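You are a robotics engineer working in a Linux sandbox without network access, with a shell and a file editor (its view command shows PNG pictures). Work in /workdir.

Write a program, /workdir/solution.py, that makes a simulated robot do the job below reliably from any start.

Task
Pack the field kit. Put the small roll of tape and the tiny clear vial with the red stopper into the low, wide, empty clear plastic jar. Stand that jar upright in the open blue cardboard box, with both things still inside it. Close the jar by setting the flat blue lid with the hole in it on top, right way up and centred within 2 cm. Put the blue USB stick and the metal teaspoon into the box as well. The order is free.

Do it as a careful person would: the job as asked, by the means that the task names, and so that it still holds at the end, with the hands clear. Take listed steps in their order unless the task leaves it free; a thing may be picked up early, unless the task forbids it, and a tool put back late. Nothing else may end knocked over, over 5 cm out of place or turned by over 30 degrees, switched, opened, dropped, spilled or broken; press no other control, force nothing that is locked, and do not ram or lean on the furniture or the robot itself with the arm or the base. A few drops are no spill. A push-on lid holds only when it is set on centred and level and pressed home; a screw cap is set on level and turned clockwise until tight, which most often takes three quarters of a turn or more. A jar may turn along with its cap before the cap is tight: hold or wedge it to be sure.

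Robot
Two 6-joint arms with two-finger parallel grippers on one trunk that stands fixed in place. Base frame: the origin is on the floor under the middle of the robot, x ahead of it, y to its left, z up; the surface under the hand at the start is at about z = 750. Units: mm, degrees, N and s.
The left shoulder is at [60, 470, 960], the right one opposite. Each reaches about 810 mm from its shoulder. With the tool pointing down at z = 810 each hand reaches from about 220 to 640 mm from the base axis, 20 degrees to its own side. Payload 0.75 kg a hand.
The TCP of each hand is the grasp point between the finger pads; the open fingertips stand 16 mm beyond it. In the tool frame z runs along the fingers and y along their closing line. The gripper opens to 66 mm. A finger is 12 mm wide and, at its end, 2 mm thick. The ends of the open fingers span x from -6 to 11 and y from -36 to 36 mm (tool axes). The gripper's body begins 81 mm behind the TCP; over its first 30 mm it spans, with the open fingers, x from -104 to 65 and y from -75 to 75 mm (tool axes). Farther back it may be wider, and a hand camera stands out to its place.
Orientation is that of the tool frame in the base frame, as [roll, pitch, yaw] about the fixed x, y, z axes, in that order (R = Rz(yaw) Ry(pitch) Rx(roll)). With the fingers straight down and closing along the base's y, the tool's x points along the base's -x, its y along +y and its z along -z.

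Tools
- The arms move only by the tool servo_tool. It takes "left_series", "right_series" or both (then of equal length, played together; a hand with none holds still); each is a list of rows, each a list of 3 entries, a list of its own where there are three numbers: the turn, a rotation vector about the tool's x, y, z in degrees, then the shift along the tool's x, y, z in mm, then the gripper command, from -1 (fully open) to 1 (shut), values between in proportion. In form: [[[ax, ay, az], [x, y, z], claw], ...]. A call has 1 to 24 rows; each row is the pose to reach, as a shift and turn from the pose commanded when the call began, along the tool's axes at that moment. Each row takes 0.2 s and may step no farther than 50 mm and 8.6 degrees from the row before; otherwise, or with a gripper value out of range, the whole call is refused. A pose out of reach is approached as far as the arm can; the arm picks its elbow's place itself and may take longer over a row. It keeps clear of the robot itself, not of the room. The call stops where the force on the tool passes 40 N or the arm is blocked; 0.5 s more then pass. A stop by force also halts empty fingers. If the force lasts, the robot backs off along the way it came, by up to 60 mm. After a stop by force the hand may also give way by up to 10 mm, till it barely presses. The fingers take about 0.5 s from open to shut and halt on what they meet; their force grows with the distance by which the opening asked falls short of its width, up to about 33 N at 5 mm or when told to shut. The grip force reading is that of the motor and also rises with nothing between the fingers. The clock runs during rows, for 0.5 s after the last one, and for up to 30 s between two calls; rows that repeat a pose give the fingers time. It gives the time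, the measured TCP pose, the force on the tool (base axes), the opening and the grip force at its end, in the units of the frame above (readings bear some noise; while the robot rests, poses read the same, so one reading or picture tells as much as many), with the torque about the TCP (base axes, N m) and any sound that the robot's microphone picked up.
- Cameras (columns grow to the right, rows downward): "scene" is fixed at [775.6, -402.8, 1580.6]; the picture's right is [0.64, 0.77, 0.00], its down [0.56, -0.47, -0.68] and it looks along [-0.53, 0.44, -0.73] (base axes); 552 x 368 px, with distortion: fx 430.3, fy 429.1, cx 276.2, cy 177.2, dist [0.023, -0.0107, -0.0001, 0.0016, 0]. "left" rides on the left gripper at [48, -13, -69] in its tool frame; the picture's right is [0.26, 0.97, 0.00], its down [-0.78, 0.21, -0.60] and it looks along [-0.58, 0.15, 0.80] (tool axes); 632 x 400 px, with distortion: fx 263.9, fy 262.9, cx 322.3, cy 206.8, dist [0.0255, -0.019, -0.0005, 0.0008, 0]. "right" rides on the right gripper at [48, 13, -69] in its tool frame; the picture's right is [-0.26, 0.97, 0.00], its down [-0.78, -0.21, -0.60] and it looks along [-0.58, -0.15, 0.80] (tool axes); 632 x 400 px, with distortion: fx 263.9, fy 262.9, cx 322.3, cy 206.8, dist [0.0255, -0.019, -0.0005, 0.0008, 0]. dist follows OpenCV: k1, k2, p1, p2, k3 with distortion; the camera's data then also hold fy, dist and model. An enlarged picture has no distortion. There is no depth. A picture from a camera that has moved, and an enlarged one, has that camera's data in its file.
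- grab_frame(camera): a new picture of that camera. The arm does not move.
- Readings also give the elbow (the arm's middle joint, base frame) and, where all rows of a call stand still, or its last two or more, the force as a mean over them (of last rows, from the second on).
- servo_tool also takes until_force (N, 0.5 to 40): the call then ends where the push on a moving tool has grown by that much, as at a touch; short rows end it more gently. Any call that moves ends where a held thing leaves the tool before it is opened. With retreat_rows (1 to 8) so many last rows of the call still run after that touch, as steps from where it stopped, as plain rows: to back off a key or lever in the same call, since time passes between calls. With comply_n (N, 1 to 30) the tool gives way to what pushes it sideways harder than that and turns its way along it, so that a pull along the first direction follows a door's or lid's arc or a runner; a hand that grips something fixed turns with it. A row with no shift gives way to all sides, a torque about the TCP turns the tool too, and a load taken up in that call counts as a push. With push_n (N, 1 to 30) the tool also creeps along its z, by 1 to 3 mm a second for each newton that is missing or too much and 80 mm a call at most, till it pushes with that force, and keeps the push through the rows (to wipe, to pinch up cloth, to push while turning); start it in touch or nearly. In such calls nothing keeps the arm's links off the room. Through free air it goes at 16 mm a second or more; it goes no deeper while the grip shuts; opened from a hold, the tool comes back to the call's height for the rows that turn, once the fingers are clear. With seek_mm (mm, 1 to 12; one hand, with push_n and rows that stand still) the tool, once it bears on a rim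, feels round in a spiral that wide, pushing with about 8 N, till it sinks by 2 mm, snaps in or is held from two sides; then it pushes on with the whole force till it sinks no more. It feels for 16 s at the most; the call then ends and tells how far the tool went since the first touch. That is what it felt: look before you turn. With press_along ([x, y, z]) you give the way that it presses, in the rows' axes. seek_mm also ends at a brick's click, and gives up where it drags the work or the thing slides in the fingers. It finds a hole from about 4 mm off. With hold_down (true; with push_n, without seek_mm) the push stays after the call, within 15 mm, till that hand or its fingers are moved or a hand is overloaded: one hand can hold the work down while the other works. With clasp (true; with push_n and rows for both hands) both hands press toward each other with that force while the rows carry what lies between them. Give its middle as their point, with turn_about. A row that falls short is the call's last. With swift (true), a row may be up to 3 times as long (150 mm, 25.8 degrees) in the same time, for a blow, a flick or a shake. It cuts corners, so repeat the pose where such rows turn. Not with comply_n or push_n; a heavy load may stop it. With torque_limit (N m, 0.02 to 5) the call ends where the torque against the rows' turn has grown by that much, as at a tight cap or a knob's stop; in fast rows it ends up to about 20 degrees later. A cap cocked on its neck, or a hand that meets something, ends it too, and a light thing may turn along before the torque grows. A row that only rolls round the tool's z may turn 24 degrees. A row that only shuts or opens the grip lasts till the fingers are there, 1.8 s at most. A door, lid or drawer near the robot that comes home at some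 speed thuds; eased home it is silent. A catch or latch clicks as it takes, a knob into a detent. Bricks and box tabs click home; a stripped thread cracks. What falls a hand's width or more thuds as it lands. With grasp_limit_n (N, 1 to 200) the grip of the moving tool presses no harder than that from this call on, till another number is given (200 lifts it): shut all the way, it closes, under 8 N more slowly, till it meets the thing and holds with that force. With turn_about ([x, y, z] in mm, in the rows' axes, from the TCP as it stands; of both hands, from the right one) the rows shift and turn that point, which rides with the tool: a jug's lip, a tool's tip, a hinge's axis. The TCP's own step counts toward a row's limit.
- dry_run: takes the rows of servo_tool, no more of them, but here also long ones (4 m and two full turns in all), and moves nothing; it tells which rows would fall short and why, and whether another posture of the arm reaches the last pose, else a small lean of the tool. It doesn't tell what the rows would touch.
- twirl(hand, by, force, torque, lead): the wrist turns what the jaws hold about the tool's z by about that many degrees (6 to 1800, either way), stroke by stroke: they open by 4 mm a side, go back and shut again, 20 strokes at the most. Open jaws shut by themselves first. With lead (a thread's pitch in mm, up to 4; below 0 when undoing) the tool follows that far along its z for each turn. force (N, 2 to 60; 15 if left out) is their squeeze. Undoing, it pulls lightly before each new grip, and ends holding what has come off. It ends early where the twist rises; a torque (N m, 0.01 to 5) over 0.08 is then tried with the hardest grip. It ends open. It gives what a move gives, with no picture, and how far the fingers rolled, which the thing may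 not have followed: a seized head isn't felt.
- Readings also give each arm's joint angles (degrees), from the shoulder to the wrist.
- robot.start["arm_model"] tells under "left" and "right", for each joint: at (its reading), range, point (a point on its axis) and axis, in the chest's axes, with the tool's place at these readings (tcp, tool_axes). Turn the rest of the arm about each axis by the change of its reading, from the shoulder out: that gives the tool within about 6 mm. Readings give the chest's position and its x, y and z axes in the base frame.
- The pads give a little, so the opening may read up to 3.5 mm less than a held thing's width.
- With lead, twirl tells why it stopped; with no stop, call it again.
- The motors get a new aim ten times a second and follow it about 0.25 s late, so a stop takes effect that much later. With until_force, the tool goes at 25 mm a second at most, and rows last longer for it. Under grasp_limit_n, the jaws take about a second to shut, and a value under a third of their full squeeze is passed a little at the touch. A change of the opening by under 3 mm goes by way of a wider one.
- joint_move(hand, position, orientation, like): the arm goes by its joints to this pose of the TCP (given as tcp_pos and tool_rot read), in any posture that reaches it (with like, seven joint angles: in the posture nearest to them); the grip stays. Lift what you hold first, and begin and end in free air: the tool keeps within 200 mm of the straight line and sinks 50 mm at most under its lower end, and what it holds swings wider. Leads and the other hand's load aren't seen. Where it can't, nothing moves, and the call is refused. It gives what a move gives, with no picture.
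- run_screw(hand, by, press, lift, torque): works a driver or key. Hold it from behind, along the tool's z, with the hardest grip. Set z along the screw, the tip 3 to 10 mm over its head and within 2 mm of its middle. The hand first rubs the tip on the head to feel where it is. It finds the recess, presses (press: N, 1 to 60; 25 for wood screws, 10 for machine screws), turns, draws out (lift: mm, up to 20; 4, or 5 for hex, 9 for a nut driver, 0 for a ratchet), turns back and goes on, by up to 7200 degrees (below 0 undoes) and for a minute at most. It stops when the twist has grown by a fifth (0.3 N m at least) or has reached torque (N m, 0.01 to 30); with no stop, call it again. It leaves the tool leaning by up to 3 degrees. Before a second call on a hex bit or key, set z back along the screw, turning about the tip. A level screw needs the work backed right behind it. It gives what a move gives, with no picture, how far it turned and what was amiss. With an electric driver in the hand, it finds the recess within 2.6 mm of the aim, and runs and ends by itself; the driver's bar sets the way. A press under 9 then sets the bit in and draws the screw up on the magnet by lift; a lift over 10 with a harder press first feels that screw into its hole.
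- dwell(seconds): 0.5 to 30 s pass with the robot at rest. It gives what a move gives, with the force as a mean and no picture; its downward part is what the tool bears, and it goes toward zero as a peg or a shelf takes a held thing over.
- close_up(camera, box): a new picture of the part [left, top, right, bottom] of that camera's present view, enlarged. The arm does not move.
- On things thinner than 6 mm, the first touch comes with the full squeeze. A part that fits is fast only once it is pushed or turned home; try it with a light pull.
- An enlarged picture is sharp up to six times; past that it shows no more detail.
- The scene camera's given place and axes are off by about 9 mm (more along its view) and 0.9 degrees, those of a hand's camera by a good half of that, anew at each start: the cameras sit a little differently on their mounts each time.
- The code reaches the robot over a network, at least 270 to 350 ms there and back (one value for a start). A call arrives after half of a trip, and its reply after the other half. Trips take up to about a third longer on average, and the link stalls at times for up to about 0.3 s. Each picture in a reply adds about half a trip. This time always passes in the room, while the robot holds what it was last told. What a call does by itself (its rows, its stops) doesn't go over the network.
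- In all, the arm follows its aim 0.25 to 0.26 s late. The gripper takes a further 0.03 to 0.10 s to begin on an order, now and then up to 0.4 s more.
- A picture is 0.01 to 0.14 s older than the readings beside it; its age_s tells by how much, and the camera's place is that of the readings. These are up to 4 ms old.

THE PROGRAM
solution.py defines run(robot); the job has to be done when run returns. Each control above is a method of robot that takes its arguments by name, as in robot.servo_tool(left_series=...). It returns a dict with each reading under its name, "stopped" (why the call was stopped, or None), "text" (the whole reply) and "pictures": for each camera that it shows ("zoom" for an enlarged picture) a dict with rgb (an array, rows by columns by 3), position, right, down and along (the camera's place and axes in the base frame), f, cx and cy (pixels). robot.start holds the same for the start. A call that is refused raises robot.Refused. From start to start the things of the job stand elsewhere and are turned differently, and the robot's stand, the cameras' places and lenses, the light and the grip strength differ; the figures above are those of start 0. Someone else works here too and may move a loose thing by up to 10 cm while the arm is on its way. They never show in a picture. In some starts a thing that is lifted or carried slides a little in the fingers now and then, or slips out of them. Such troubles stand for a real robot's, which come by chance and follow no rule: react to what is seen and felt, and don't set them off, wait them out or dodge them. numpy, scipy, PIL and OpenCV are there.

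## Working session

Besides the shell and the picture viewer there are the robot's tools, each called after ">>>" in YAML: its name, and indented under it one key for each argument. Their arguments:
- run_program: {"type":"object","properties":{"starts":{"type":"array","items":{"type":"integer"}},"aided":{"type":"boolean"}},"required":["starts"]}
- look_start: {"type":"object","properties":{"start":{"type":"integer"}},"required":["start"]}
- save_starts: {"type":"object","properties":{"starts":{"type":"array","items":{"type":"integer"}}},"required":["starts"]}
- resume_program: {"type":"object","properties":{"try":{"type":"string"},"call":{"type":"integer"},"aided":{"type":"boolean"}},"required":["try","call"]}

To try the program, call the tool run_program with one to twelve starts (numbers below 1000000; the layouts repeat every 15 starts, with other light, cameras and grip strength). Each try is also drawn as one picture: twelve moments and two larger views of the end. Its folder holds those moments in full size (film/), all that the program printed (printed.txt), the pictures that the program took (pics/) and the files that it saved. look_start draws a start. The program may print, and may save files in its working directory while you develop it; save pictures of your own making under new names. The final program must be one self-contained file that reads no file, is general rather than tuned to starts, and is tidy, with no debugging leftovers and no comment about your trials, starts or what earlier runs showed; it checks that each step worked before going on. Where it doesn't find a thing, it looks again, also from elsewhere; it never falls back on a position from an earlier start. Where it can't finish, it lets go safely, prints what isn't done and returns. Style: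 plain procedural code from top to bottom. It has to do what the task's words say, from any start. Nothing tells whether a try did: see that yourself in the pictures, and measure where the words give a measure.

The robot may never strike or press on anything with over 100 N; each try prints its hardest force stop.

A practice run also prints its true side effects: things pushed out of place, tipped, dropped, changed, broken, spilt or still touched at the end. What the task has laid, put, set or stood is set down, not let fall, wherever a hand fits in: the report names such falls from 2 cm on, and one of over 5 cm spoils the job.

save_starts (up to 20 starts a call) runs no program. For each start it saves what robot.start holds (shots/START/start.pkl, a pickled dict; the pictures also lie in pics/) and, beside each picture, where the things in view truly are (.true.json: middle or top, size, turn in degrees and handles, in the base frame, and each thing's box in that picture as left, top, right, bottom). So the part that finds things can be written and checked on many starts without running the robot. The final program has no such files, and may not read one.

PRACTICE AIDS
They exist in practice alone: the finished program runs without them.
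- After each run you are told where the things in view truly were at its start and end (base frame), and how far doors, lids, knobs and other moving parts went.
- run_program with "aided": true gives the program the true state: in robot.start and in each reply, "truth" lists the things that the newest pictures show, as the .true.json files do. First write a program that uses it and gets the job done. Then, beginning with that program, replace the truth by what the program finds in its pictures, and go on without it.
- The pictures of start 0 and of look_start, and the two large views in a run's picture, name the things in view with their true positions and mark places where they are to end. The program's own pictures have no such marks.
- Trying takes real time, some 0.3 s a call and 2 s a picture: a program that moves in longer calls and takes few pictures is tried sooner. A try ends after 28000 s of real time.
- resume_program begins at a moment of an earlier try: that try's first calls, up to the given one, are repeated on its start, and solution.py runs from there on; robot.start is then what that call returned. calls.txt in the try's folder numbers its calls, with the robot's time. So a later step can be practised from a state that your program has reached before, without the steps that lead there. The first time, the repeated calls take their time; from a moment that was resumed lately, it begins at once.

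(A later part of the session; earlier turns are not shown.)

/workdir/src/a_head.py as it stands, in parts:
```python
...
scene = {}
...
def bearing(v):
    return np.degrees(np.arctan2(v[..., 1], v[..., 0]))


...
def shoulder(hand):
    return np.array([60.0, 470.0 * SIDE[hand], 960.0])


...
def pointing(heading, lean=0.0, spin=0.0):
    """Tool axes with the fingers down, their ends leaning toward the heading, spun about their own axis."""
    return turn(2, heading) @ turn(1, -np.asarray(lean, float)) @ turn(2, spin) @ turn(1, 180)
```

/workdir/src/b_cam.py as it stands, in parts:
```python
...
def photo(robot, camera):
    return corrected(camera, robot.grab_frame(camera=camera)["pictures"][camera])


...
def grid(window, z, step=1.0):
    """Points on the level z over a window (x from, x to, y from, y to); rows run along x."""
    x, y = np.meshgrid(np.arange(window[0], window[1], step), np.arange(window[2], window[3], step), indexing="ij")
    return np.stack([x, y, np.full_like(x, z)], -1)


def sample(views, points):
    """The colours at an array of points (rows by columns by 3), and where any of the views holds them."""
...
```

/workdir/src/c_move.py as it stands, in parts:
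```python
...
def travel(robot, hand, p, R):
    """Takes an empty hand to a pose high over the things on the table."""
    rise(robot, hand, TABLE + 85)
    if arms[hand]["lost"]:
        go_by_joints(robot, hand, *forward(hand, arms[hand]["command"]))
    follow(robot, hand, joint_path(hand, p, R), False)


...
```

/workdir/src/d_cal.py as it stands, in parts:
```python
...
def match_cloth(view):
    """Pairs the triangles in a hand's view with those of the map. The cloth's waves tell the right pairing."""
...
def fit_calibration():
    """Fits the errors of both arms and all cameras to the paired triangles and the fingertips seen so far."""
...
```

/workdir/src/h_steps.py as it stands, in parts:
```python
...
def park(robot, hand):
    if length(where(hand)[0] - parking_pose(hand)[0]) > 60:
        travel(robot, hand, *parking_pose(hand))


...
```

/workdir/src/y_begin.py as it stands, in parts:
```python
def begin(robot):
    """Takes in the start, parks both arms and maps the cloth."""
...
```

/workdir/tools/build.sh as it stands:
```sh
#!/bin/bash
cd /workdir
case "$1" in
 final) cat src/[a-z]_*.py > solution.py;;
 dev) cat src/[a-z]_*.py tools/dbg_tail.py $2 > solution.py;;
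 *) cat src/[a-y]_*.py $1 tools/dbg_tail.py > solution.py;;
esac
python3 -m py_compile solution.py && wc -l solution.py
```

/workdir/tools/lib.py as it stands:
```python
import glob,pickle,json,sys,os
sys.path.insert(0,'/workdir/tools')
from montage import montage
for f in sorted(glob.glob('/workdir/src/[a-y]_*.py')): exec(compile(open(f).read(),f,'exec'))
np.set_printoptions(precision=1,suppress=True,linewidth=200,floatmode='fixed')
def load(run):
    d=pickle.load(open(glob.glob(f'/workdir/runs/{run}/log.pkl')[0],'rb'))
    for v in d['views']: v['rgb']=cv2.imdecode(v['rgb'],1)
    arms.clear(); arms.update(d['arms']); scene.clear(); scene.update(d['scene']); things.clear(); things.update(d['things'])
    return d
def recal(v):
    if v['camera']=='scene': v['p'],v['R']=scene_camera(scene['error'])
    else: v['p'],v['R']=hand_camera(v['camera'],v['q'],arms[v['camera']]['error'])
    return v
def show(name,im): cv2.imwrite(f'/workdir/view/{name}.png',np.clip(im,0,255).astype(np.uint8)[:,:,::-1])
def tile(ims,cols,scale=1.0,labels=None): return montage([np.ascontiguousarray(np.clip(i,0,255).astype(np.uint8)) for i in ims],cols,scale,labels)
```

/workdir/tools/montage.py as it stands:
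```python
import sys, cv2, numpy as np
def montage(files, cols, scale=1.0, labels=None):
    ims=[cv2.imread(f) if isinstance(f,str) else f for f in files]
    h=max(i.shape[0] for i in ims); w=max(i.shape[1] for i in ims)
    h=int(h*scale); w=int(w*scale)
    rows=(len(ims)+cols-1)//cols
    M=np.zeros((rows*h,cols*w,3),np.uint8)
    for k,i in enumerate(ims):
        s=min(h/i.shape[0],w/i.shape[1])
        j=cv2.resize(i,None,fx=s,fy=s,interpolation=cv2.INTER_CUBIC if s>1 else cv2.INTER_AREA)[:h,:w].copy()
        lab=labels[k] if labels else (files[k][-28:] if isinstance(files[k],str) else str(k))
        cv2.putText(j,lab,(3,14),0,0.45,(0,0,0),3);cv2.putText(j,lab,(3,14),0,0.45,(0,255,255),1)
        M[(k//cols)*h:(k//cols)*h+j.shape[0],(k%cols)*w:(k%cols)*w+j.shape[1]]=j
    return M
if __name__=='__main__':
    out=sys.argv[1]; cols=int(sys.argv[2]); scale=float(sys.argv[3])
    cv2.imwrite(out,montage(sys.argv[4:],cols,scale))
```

View /workdir/view/b.png

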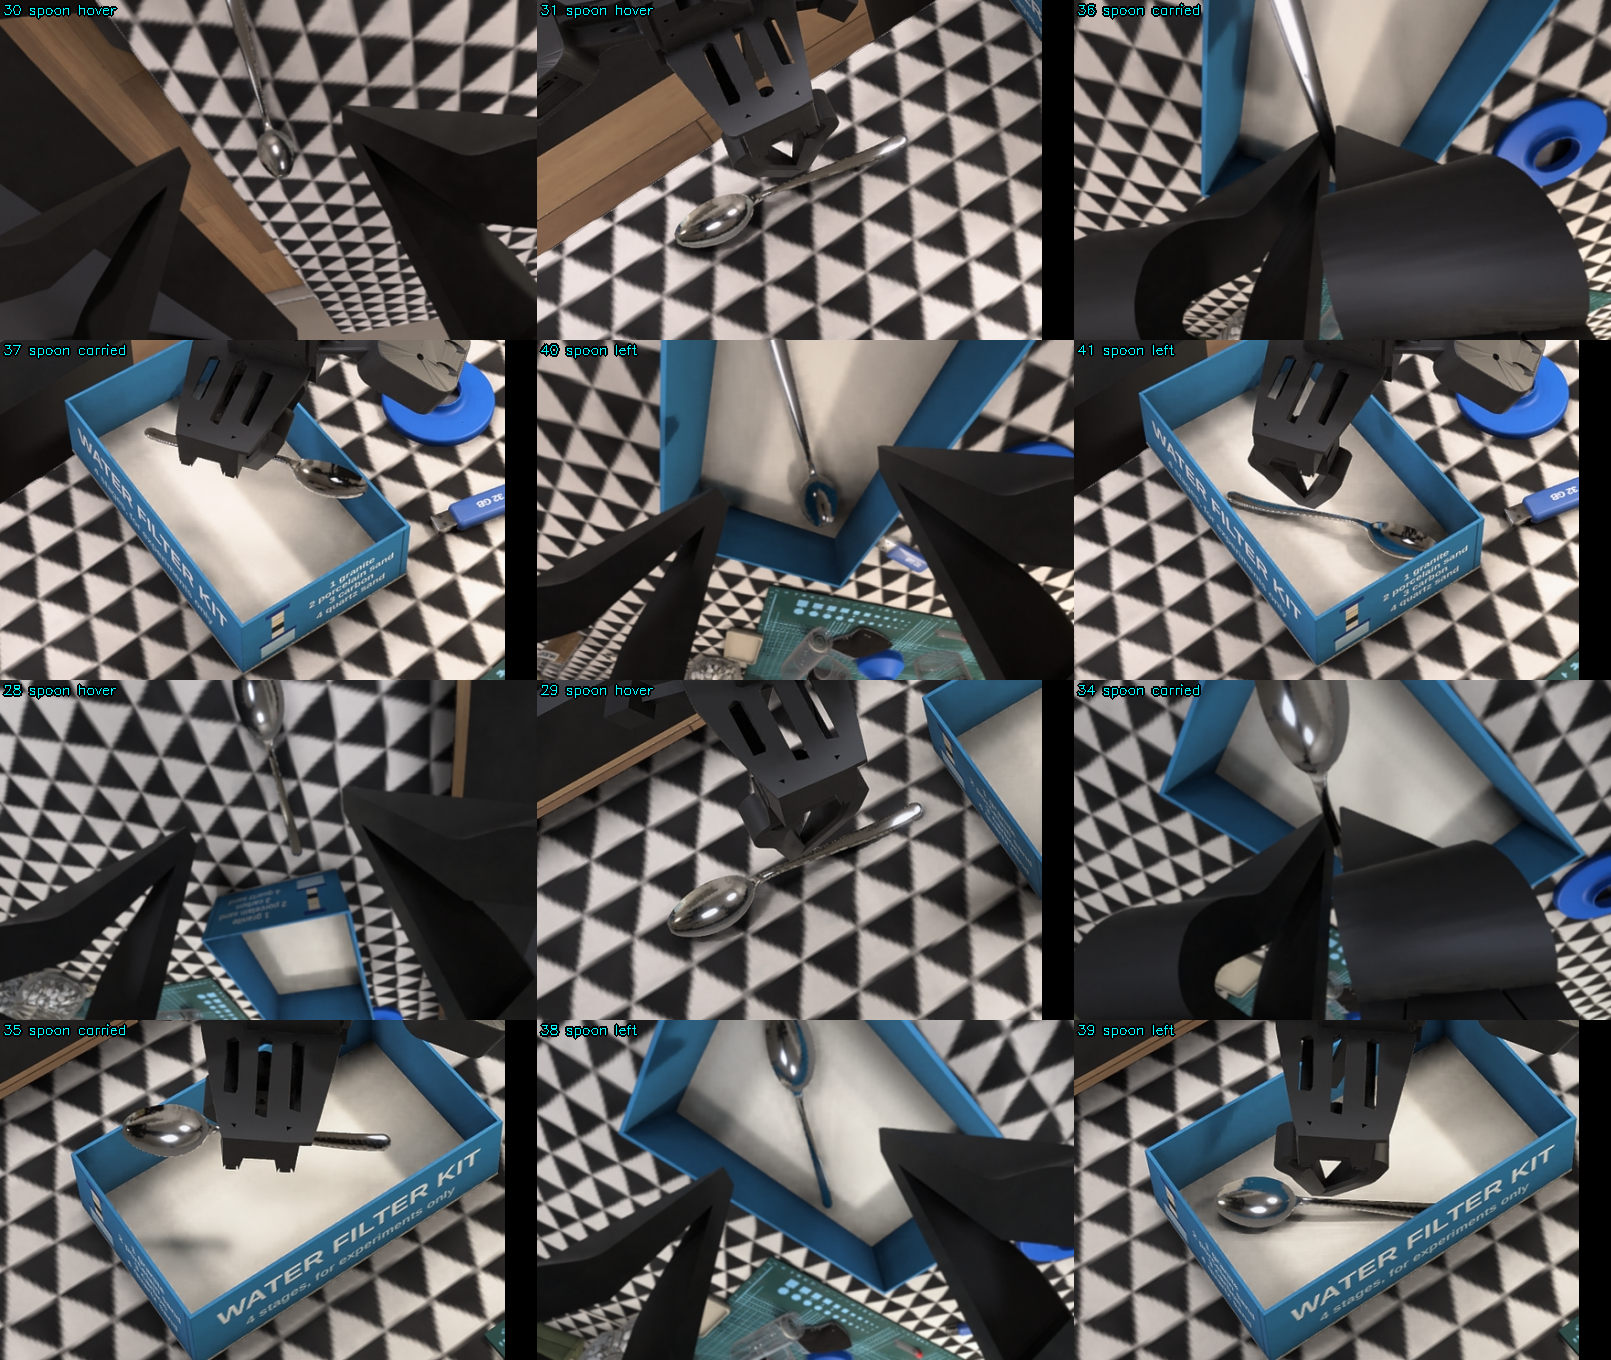

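View /workdir/view/a.png

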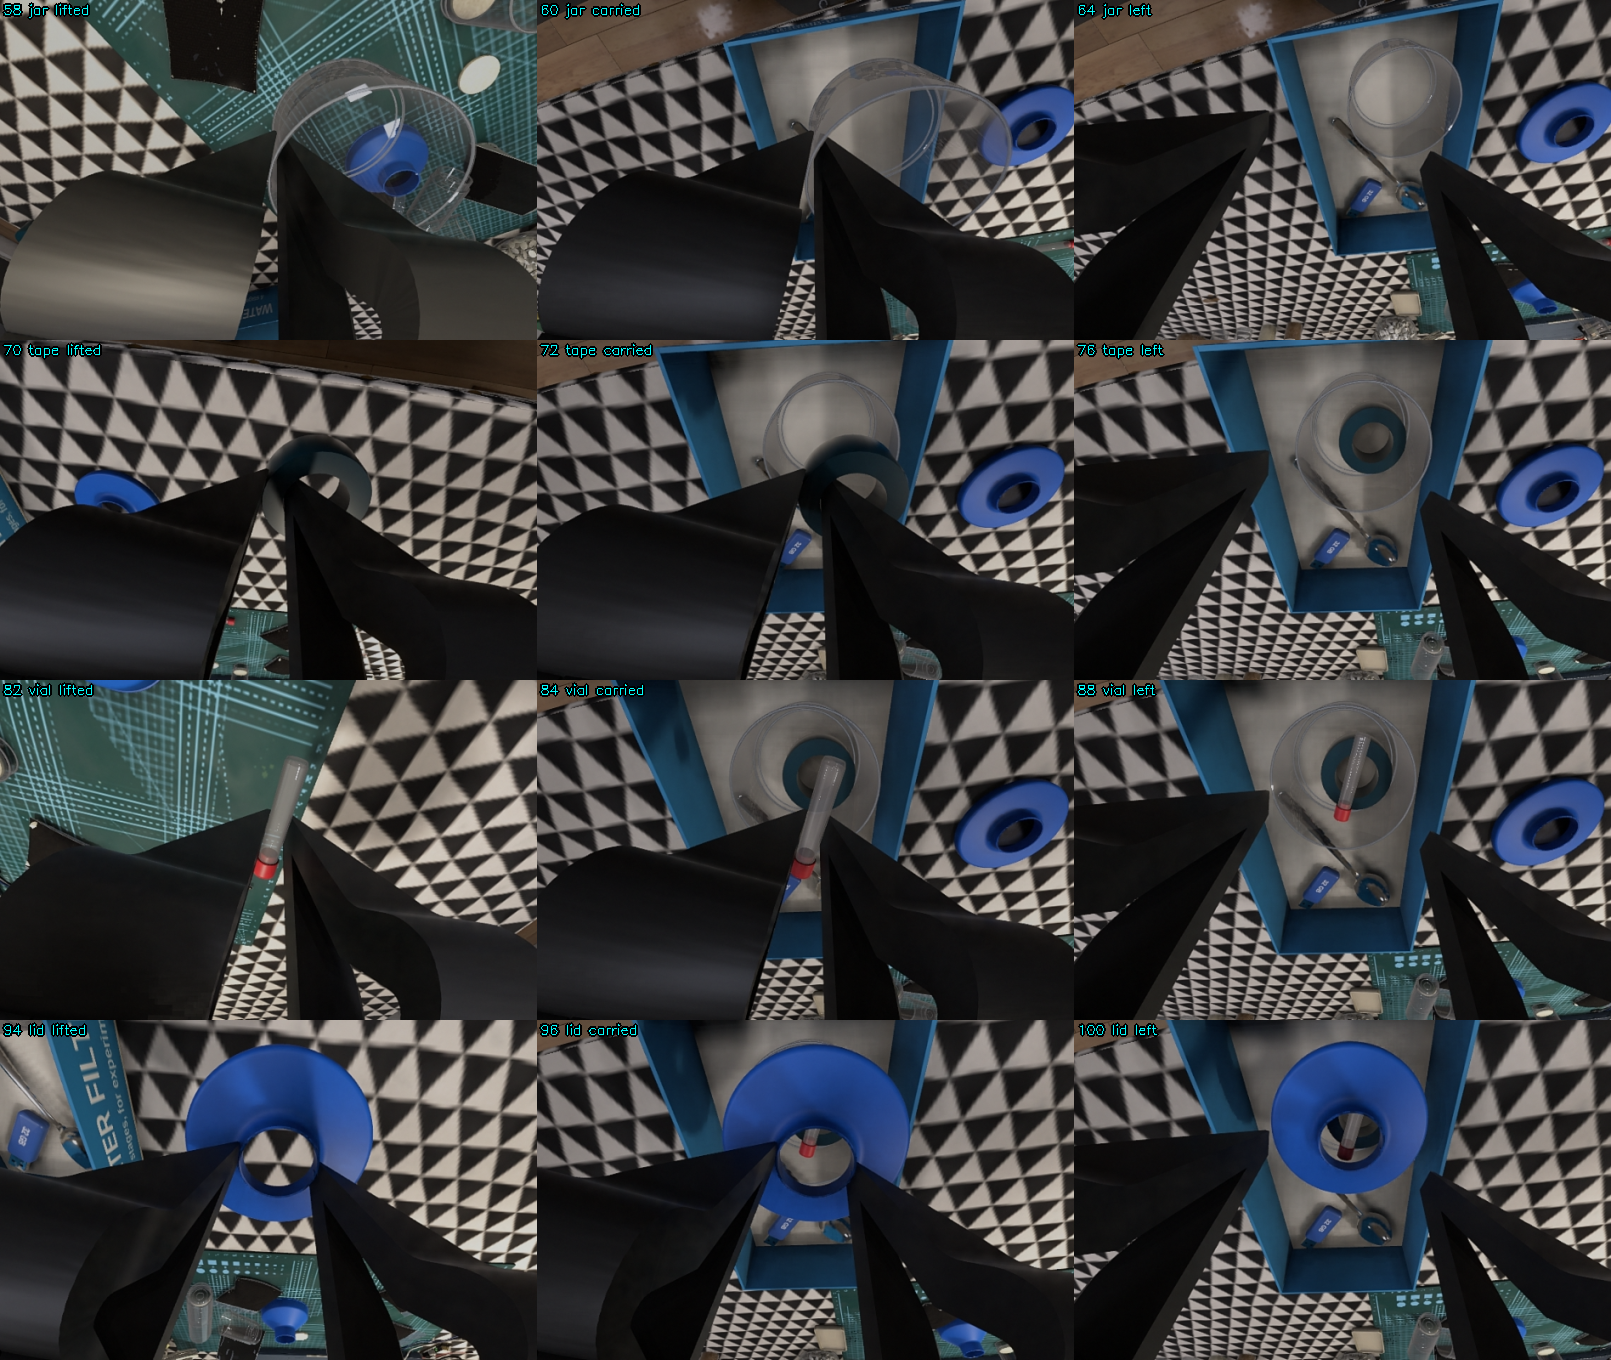

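```bash
cd /workdir; cat > tools/exp6.py <<'E'
def run(robot):
    begin(robot)
    for hand,ps in (('right',[(300,-260,900,0,0),(330,-80,900,0,60)]),('left',[(300,300,900,0,0),(340,140,900,0,-40),(480,190,880,0,100)])):
        for x,y,z,lean,spin in ps:
            p=np.array([x,y,z],float); travel(robot,hand,p,pointing(bearing(p-shoulder(hand)),lean,spin))
            v=photo(robot,hand); pair=match_cloth(v)
            if pair: scene['pairs'].append(pair)
        park(robot,hand)
    fit_calibration(); print(len(scene['pairs']))
E
tools/build.sh tools/exp6.py
```

```text
803 solution.py
```

>>> run_program:
  starts: [16,17,19,21,22,24,25,26,27,28]
  aided: true

```text
start 16: the program ran to its end; ended at 55 s after 25 calls; force stops 0; side effects: none; picture: runs/006_start16/film.png
truly, at the start (base frame, mm): tape roll middle [308.0, 304.0, 759.0], turned 21.0 degrees; collecting jar middle [615.0, 232.0, 778.0], turned -90.0 degrees; small vial middle [535.0, 196.0, 757.0], turned 0.0 degrees; kit box inside top [349.0, 42.0, 752.0], turned -177.0 degrees; jar lid middle [357.0, 197.0, 757.0], turned -67.0 degrees; usb stick middle [470.0, 233.0, 754.0], turned -18.0 degrees; open kit box middle [349.0, 42.0, 776.0], turned -177.0 degrees; teaspoon middle [395.0, -204.0, 757.0], turned -138.0 degrees; porcelain sand sachet middle [575.0, 311.0, 758.0]; vial stopper middle [535.0, 221.0, 758.0], turned 0.0 degrees; small bag middle [650.0, 433.0, 753.0], turned -94.0 degrees; granite sachet middle [687.0, 319.0, 760.0]; foam disc middle [583.0, 36.0, 767.0], turned 83.0 degrees; funnel middle [637.0, 148.0, 772.0], turned -90.0 degrees; filter tube middle [598.0, 34.0, 769.0], turned 83.0 degrees; filter pad middle [593.0, 35.0, 764.0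], turned 84.0 degrees
truly, at the end (base frame, mm): tape roll middle [308.0, 304.0, 759.0], turned 21.0 degrees; collecting jar middle [615.0, 232.0, 778.0], turned -90.0 degrees; small vial middle [535.0, 196.0, 757.0], turned 0.0 degrees; kit box inside top [349.0, 42.0, 752.0], turned -177.0 degrees; jar lid middle [357.0, 197.0, 757.0], turned -67.0 degrees; usb stick middle [470.0, 233.0, 754.0], turned -18.0 degrees; open kit box middle [349.0, 42.0, 776.0], turned -177.0 degrees; teaspoon middle [395.0, -204.0, 757.0], turned -138.0 degrees; sponge middle [555.0, -620.0, 766.0]; porcelain sand sachet middle [575.0, 311.0, 758.0]; vial stopper middle [535.0, 221.0, 758.0], turned 0.0 degrees
truly, parts that move: salt jar clasp turns from 0 (shut) to 155 (open) degrees: 155 at the start, 155 to 155 on the way, 155 at the end
5

start 17: the program ran to its end; ended at 54 s after 24 calls; force stops 0; side effects: none; picture: runs/006_start17/film.png
truly, at the start (base frame, mm): tape roll middle [253.0, 366.0, 759.0], turned 81.0 degrees; collecting jar middle [565.0, 232.0, 778.0], turned -90.0 degrees; small vial middle [485.0, 196.0, 757.0], turned 0.0 degrees; kit box inside top [298.0, -40.0, 752.0], turned 111.0 degrees; jar lid middle [311.0, 156.0, 757.0], turned -130.0 degrees; usb stick middle [423.0, 148.0, 754.0], turned 91.0 degrees; open kit box middle [298.0, -40.0, 776.0], turned 111.0 degrees; teaspoon middle [285.0, -264.0, 757.0], turned -98.0 degrees; foam disc middle [533.0, 36.0, 767.0], turned 83.0 degrees; filter tube middle [548.0, 34.0, 769.0], turned 83.0 degrees; filter pad middle [543.0, 34.0, 764.0], turned 84.0 degrees; quartz sand sachet middle [541.0, 99.0, 759.0]; filter tube middle [599.0, 27.0, 769.0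], turned 83.0 degrees; enamel dish middle [600.0, -53.0, 756.0], turned -90.0 degrees; vial stopper middle [485.0, 221.0, 758.0], turned 0.0 degrees; porcelain sand sachet middle [525.0, 310.0, 758.0]
truly, at the end (base frame, mm): tape roll middle [253.0, 366.0, 759.0], turned 81.0 degrees; collecting jar middle [565.0, 232.0, 778.0], turned -90.0 degrees; small vial middle [485.0, 196.0, 757.0], turned 0.0 degrees; kit box inside top [298.0, -40.0, 752.0], turned 111.0 degrees; jar lid middle [311.0, 156.0, 757.0], turned -130.0 degrees; usb stick middle [423.0, 148.0, 754.0], turned 91.0 degrees; open kit box middle [298.0, -40.0, 776.0], turned 111.0 degrees; teaspoon middle [285.0, -264.0, 757.0], turned -98.0 degrees; sponge middle [505.0, -620.0, 766.0]; porcelain sand sachet middle [525.0, 310.0, 758.0]; vial stopper middle [485.0, 221.0, 758.0], turned 0.0 degrees; small bag middle [600.0, 433.0, 753.0], turned -94.0 degrees
truly, parts that move: salt jar clasp turns from 0 (shut) to 155 (open) degrees: 155 at the start, 155 to 155 on the way, 155 at the end
5

start 19: the program ran to its end; ended at 55 s after 26 calls; force stops 0; side effects: none; picture: runs/006_start19/film.png
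truly, at the start (base frame, mm): tape roll middle [281.0, 307.0, 759.0], turned -116.0 degrees; collecting jar middle [565.0, 182.0, 778.0], turned -90.0 degrees; small vial middle [485.0, 146.0, 757.0], turned 0.0 degrees; kit box inside top [330.0, -70.0, 752.0], turned 0.0 degrees; jar lid middle [297.0, 131.0, 757.0], turned 49.0 degrees; usb stick middle [304.0, 43.0, 754.0], turned -159.0 degrees; open kit box middle [330.0, -70.0, 776.0], turned 0.0 degrees; teaspoon middle [368.0, -191.0, 757.0], turned 175.0 degrees; foam disc middle [533.0, -14.0, 767.0], turned 83.0 degrees; filter tube middle [548.0, -16.0, 769.0], turned 83.0 degrees; filter pad middle [543.0, -15.0, 764.0], turned 84.0 degrees; quartz sand sachet middle [541.0, 49.0, 759.0]; filter tube middle [599.0, -22.0, 769.0], turned 83.0 degrees; enamel dish middle [601.0, -103.0, 756.0], turned -90.0 degrees; vial stopper middle [485.0, 171.0, 758.0], turned 0.0 degrees; filter tube middle [613.0, 36.0, 769.0], turned -39.0 degrees
truly, at the end (base frame, mm): tape roll middle [281.0, 307.0, 759.0], turned -116.0 degrees; collecting jar middle [565.0, 182.0, 778.0], turned -90.0 degrees; small vial middle [485.0, 146.0, 757.0], turned 0.0 degrees; kit box inside top [330.0, -70.0, 752.0], turned 0.0 degrees; jar lid middle [297.0, 131.0, 757.0], turned 49.0 degrees; usb stick middle [304.0, 43.0, 754.0], turned -159.0 degrees; open kit box middle [330.0, -70.0, 776.0], turned 0.0 degrees; teaspoon middle [368.0, -191.0, 757.0], turned 175.0 degrees; sponge middle [505.0, -670.0, 766.0]; porcelain sand sachet middle [525.0, 261.0, 758.0]; small bag middle [600.0, 383.0, 753.0], turned -94.0 degrees; vial stopper middle [485.0, 171.0, 758.0], turned 0.0 degrees
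truly, parts that move: salt jar clasp turns from 0 (shut) to 155 (open) degrees: 155 at the start, 155 to 155 on the way, 155 at the end
5

start 21: the program ran to its end; ended at 54 s after 24 calls; force stops 0; side effects: none; picture: runs/006_start21/film.png
truly, at the start (base frame, mm): tape roll middle [234.0, 261.0, 759.0], turned -41.0 degrees; collecting jar middle [565.0, 132.0, 778.0], turned -90.0 degrees; kit box inside top [277.0, -144.0, 752.0], turned -2.0 degrees; jar lid middle [264.0, 108.0, 757.0], turned -141.0 degrees; usb stick middle [424.0, -42.0, 754.0], turned 79.0 degrees; open kit box middle [277.0, -144.0, 776.0], turned -2.0 degrees; teaspoon middle [207.0, -314.0, 757.0], turned -66.0 degrees; sponge middle [505.0, -720.0, 766.0]
truly, at the end (base frame, mm): tape roll middle [234.0, 261.0, 759.0], turned -41.0 degrees; collecting jar middle [565.0, 132.0, 778.0], turned -90.0 degrees; kit box inside top [277.0, -144.0, 752.0], turned -2.0 degrees; jar lid middle [264.0, 108.0, 757.0], turned -141.0 degrees; usb stick middle [424.0, -42.0, 754.0], turned 79.0 degrees; open kit box middle [277.0, -144.0, 776.0], turned -2.0 degrees; teaspoon middle [207.0, -314.0, 757.0], turned -66.0 degrees; sponge middle [505.0, -720.0, 766.0]; porcelain sand sachet middle [525.0, 211.0, 758.0]; small bag middle [600.0, 333.0, 753.0], turned -94.0 degrees
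truly, parts that move: salt jar clasp turns from 0 (shut) to 155 (open) degrees: 155 at the start, 155 to 155 on the way, 155 at the end
5

start 22: the program ran to its end; ended at 55 s after 25 calls; force stops 0; side effects: none; picture: runs/006_start22/film.png
truly, at the start (base frame, mm): tape roll middle [277.0, 331.0, 759.0], turned -70.0 degrees; collecting jar middle [565.0, 182.0, 778.0], turned -90.0 degrees; small vial middle [485.0, 146.0, 757.0], turned 0.0 degrees; kit box inside top [341.0, -72.0, 752.0], turned -163.0 degrees; jar lid middle [333.0, 92.0, 757.0], turned -17.0 degrees; usb stick middle [393.0, 181.0, 754.0], turned 21.0 degrees; open kit box middle [341.0, -72.0, 776.0], turned -163.0 degrees; teaspoon middle [319.0, -220.0, 757.0], turned -155.0 degrees; foam disc middle [533.0, -14.0, 767.0], turned 83.0 degrees; filter tube middle [548.0, -16.0, 769.0], turned 83.0 degrees; filter pad middle [543.0, -16.0, 764.0], turned 84.0 degrees; quartz sand sachet middle [541.0, 49.0, 759.0]; filter tube middle [599.0, -23.0, 769.0], turned 83.0 degrees; enamel dish middle [600.0, -103.0, 756.0], turned -90.0 degrees; vial stopper middle [485.0, 171.0, 758.0], turned 0.0 degrees; filter tube middle [613.0, 35.0, 769.0], turned -39.0 degrees
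truly, at the end (base frame, mm): tape roll middle [277.0, 331.0, 759.0], turned -70.0 degrees; collecting jar middle [565.0, 182.0, 778.0], turned -90.0 degrees; small vial middle [485.0, 146.0, 757.0], turned 0.0 degrees; kit box inside top [341.0, -72.0, 752.0], turned -163.0 degrees; jar lid middle [333.0, 92.0, 757.0], turned -17.0 degrees; usb stick middle [393.0, 181.0, 754.0], turned 21.0 degrees; open kit box middle [341.0, -72.0, 776.0], turned -163.0 degrees; teaspoon middle [319.0, -220.0, 757.0], turned -155.0 degrees; sponge middle [505.0, -670.0, 766.0]; porcelain sand sachet middle [525.0, 260.0, 758.0]; small bag middle [600.0, 383.0, 753.0], turned -94.0 degrees; vial stopper middle [485.0, 171.0, 758.0], turned 0.0 degrees
truly, parts that move: salt jar clasp turns from 0 (shut) to 155 (open) degrees: 155 at the start, 155 to 155 on the way, 155 at the end
5

start 24: the program ran to its end; ended at 54 s after 24 calls; force stops 0; side effects: none; picture: runs/006_start24/film.png
truly, at the start (base frame, mm): tape roll middle [263.0, 331.0, 759.0], turned 179.0 degrees; collecting jar middle [565.0, 182.0, 778.0], turned -90.0 degrees; small vial middle [485.0, 146.0, 757.0], turned 0.0 degrees; kit box inside top [315.0, -61.0, 752.0], turned -8.0 degrees; jar lid middle [367.0, 106.0, 757.0], turned 129.0 degrees; usb stick middle [368.0, 206.0, 754.0], turned 103.0 degrees; open kit box middle [315.0, -61.0, 776.0], turned -8.0 degrees; teaspoon middle [252.0, -300.0, 757.0], turned -26.0 degrees; foam disc middle [533.0, -14.0, 767.0], turned 83.0 degrees; filter tube middle [548.0, -16.0, 769.0], turned 83.0 degrees; filter pad middle [543.0, -16.0, 764.0], turned 84.0 degrees; vial stopper middle [485.0, 171.0, 758.0],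 turned 0.0 degrees; porcelain sand sachet middle [525.0, 260.0, 758.0]; quartz sand sachet middle [541.0, 49.0, 759.0]; filter tube middle [599.0, -23.0, 769.0], turned 83.0 degrees; enamel dish middle [600.0, -103.0, 756.0], turned -90.0 degrees
truly, at the end (base frame, mm): tape roll middle [263.0, 331.0, 759.0], turned 179.0 degrees; collecting jar middle [565.0, 182.0, 778.0], turned -90.0 degrees; small vial middle [485.0, 146.0, 757.0], turned 0.0 degrees; kit box inside top [315.0, -61.0, 752.0], turned -8.0 degrees; jar lid middle [367.0, 106.0, 757.0], turned 129.0 degrees; usb stick middle [368.0, 206.0, 754.0], turned 103.0 degrees; open kit box middle [315.0, -61.0, 776.0], turned -8.0 degrees; teaspoon middle [252.0, -300.0, 757.0], turned -26.0 degrees; sponge middle [505.0, -670.0, 766.0]; porcelain sand sachet middle [525.0, 260.0, 758.0]; small bag middle [600.0, 383.0, 753.0], turned -94.0 degrees; vial stopper middle [485.0, 171.0, 758.0], turned 0.0 degrees
truly, parts that move: salt jar clasp turns from 0 (shut) to 155 (open) degrees: 155 at the start, 155 to 155 on the way, 155 at the end
5

start 25: the program ran to its end; ended at 55 s after 26 calls; force stops 0; side effects: none; picture: runs/006_start25/film.png
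truly, at the start (base frame, mm): tape roll middle [392.0, 132.0, 759.0], turned 152.0 degrees; collecting jar middle [565.0, 182.0, 778.0], turned -90.0 degrees; small vial middle [485.0, 146.0, 757.0], turned 0.0 degrees; kit box inside top [325.0, -74.0, 752.0], turned 11.0 degrees; jar lid middle [228.0, 75.0, 757.0], turned -111.0 degrees; usb stick middle [376.0, 54.0, 754.0], turned -180.0 degrees; open kit box middle [325.0, -74.0, 776.0], turned 11.0 degrees; teaspoon middle [308.0, -220.0, 757.0], turned -25.0 degrees; vial stopper middle [485.0, 171.0, 758.0], turned 0.0 degrees; foam disc middle [533.0, -14.0, 767.0], turned 83.0 degrees; filter tube middle [548.0, -16.0, 769.0], turned 83.0 degrees; filter pad middle [543.0, -15.0, 764.0], turned 84.0 degrees; porcelain sand sachet middle [525.0, 261.0, 758.0]; quartz sand sachet middle [541.0, 49.0, 759.0]; filter tube middle [599.0, -22.0, 769.0], turned 83.0 degrees; funnel middle [587.0, 98.0, 772.0], turned -90.0 degrees
truly, at the end (base frame, mm): tape roll middle [392.0, 132.0, 759.0], turned 152.0 degrees; collecting jar middle [565.0, 182.0, 778.0], turned -90.0 degrees; small vial middle [485.0, 146.0, 757.0], turned 0.0 degrees; kit box inside top [325.0, -74.0, 752.0], turned 11.0 degrees; jar lid middle [228.0, 75.0, 757.0], turned -111.0 degrees; usb stick middle [376.0, 54.0, 754.0], turned -180.0 degrees; open kit box middle [325.0, -74.0, 776.0], turned 11.0 degrees; teaspoon middle [308.0, -220.0, 757.0], turned -25.0 degrees; sponge middle [505.0, -670.0, 766.0]; porcelain sand sachet middle [525.0, 261.0, 758.0]; small bag middle [600.0, 383.0, 753.0], turned -94.0 degrees; vial stopper middle [485.0, 171.0, 758.0], turned 0.0 degrees
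truly, parts that move: salt jar clasp turns from 0 (shut) to 155 (open) degrees: 155 at the start, 155 to 155 on the way, 155 at the end
5

start 26: the program ran to its end; ended at 54 s after 25 calls; force stops 0; side effects: none; picture: runs/006_start26/film.png
truly, at the start (base frame, mm): tape roll middle [456.0, 413.0, 759.0], turned 103.0 degrees; collecting jar middle [615.0, 232.0, 778.0], turned -90.0 degrees; kit box inside top [372.0, 11.0, 752.0], turned 0.0 degrees; jar lid middle [372.0, 141.0, 757.0], turned -178.0 degrees; usb stick middle [480.0, 234.0, 754.0], turned -44.0 degrees; open kit box middle [372.0, 11.0, 776.0], turned 0.0 degrees; teaspoon middle [397.0, -175.0, 757.0], turned -84.0 degrees; vial stopper middle [535.0, 221.0, 758.0], turned 0.0 degrees; porcelain sand sachet middle [575.0, 311.0, 758.0]; lamp head middle [655.0, 430.0, 1303.0], turned to -0.0 degrees (shut 0.0, open 45.0); quartz sand sachet middle [591.0, 99.0, 759.0]; funnel middle [637.0, 148.0, 772.0], turned -90.0 degrees; cutting mat middle [659.0, 185.0, 751.0], turned -90.0 degrees; foam disc middle [583.0, 36.0, 767.0], turned 83.0 degrees; granite sachet middle [687.0, 319.0, 760.0]; filter tube middle [598.0, 34.0, 769.0], turned 83.0 degrees
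truly, at the end (base frame, mm): tape roll middle [456.0, 413.0, 759.0], turned 103.0 degrees; collecting jar middle [615.0, 232.0, 778.0], turned -90.0 degrees; small vial middle [535.0, 196.0, 757.0], turned 0.0 degrees; kit box inside top [372.0, 11.0, 752.0], turned 0.0 degrees; jar lid middle [372.0, 141.0, 757.0], turned -178.0 degrees; usb stick middle [480.0, 234.0, 754.0], turned -44.0 degrees; open kit box middle [372.0, 11.0, 776.0], turned 0.0 degrees; teaspoon middle [397.0, -175.0, 757.0], turned -84.0 degrees; sponge middle [555.0, -620.0, 766.0]; porcelain sand sachet middle [575.0, 311.0, 758.0]; vial stopper middle [535.0, 221.0, 758.0], turned 0.0 degrees
truly, parts that move: lamp head turns from 0 (shut) to 45 (open) degrees: -0 at the start, -0 to -0 on the way, -0 at the end; salt jar clasp turns from 0 (shut) to 155 (open) degrees: 155 at the start, 155 to 155 on the way, 155 at the end
3

start 27: the program ran to its end; ended at 54 s after 26 calls; force stops 0; side effects: none; picture: runs/006_start27/film.png
truly, at the start (base frame, mm): tape roll middle [240.0, 244.0, 759.0], turned 152.0 degrees; collecting jar middle [565.0, 182.0, 778.0], turned -90.0 degrees; small vial middle [485.0, 146.0, 757.0], turned 0.0 degrees; kit box inside top [323.0, -129.0, 752.0], turned 171.0 degrees; jar lid middle [295.0, 142.0, 757.0], turned 158.0 degrees; usb stick middle [399.0, 128.0, 754.0], turned 141.0 degrees; open kit box middle [323.0, -129.0, 776.0], turned 171.0 degrees; teaspoon middle [408.0, -259.0, 757.0], turned 11.0 degrees; foam disc middle [533.0, -14.0, 767.0], turned 83.0 degrees; filter tube middle [548.0, -16.0, 769.0], turned 83.0 degrees; filter pad middle [543.0, -15.0, 764.0], turned 84.0 degrees; porcelain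 sand sachet middle [525.0, 261.0, 758.0]; vial stopper middle [485.0, 171.0, 758.0], turned 0.0 degrees; quartz sand sachet middle [541.0, 49.0, 759.0]; filter tube middle [599.0, -22.0, 769.0], turned 83.0 degrees; enamel dish middle [601.0, -103.0, 756.0], turned -90.0 degrees
truly, at the end (base frame, mm): tape roll middle [240.0, 244.0, 759.0], turned 152.0 degrees; collecting jar middle [565.0, 182.0, 778.0], turned -90.0 degrees; small vial middle [485.0, 146.0, 757.0], turned 0.0 degrees; kit box inside top [323.0, -129.0, 752.0], turned 171.0 degrees; jar lid middle [295.0, 142.0, 757.0], turned 158.0 degrees; usb stick middle [399.0, 128.0, 754.0], turned 141.0 degrees; open kit box middle [323.0, -129.0, 776.0], turned 171.0 degrees; teaspoon middle [408.0, -259.0, 757.0], turned 11.0 degrees; sponge middle [505.0, -670.0, 766.0]; porcelain sand sachet middle [525.0, 261.0, 758.0]; small bag middle [600.0, 383.0, 753.0], turned -94.0 degrees; vial stopper middle [485.0, 171.0, 758.0], turned 0.0 degrees
truly, parts that move: salt jar clasp turns from 0 (shut) to 155 (open) degrees: 155 at the start, 155 to 155 on the way, 155 at the end
5

start 28: the program ran to its end; ended at 54 s after 24 calls; force stops 0; side effects: none; picture: runs/006_start28/film.png
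truly, at the start (base frame, mm): tape roll middle [358.0, 114.0, 759.0], turned 90.0 degrees; collecting jar middle [565.0, 182.0, 778.0], turned -90.0 degrees; small vial middle [485.0, 146.0, 757.0], turned 0.0 degrees; kit box inside top [326.0, -56.0, 752.0], turned 167.0 degrees; jar lid middle [271.0, 107.0, 757.0], turned -148.0 degrees; usb stick middle [396.0, 183.0, 754.0], turned -152.0 degrees; open kit box middle [326.0, -56.0, 776.0], turned 167.0 degrees; teaspoon middle [341.0, -252.0, 757.0], turned 157.0 degrees; vial stopper middle [485.0, 171.0, 758.0], turned 0.0 degrees; porcelain sand sachet middle [525.0, 261.0, 758.0]; foam disc middle [533.0, -14.0, 767.0], turned 83.0 degrees; filter tube middle [548.0, -16.0, 769.0], turned 83.0 degrees; filter pad middle [543.0, -15.0, 764.0], turned 84.0 degrees; quartz sand sachet middle [541.0, 49.0, 759.0]; funnel middle [587.0, 98.0, 772.0], turned -90.0 degrees; filter tube middle [599.0, -22.0, 769.0], turned 83.0 degrees
truly, at the end (base frame, mm): tape roll middle [358.0, 114.0, 759.0], turned 90.0 degrees; collecting jar middle [565.0, 182.0, 778.0], turned -90.0 degrees; small vial middle [485.0, 146.0, 757.0], turned 0.0 degrees; kit box inside top [326.0, -56.0, 752.0], turned 167.0 degrees; jar lid middle [271.0, 107.0, 757.0], turned -148.0 degrees; usb stick middle [396.0, 183.0, 754.0], turned -152.0 degrees; open kit box middle [326.0, -56.0, 776.0], turned 167.0 degrees; teaspoon middle [341.0, -252.0, 757.0], turned 157.0 degrees; sponge middle [505.0, -670.0, 766.0]; porcelain sand sachet middle [525.0, 261.0, 758.0]; small bag middle [600.0, 383.0, 753.0], turned -94.0 degrees; vial stopper middle [485.0, 171.0, 758.0], turned 0.0 degrees
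truly, parts that move: salt jar clasp turns from 0 (shut) to 155 (open) degrees: 155 at the start, 155 to 155 on the way, 155 at the end
4
```

```bash
cd /workdir/tools; cat > t15.py <<'E'
from lib import *
ims=[];labs=[]
for f in sorted(glob.glob('../runs/006_*'))+['../runs/003_start8','../runs/005_start5']:
    try: d=load(f.split('/')[-1])
    except Exception as e: print(f,e); continue
    tiles=[recal(v) for v in d['views'] if v['camera']=='scene' and 'map_cloth' in v['stack']]
    im,seen=sample(tiles,grid((150,700,-420,480),760,1.0))
    ims.append(im); labs.append(f[-7:]+' %s'%scene['view']['p'].round())
show('a',tile(ims,3,0.62,labs))
E
python3 t15.py
```

```text
../runs/003_start8 list indices must be integers or slices, not str
```

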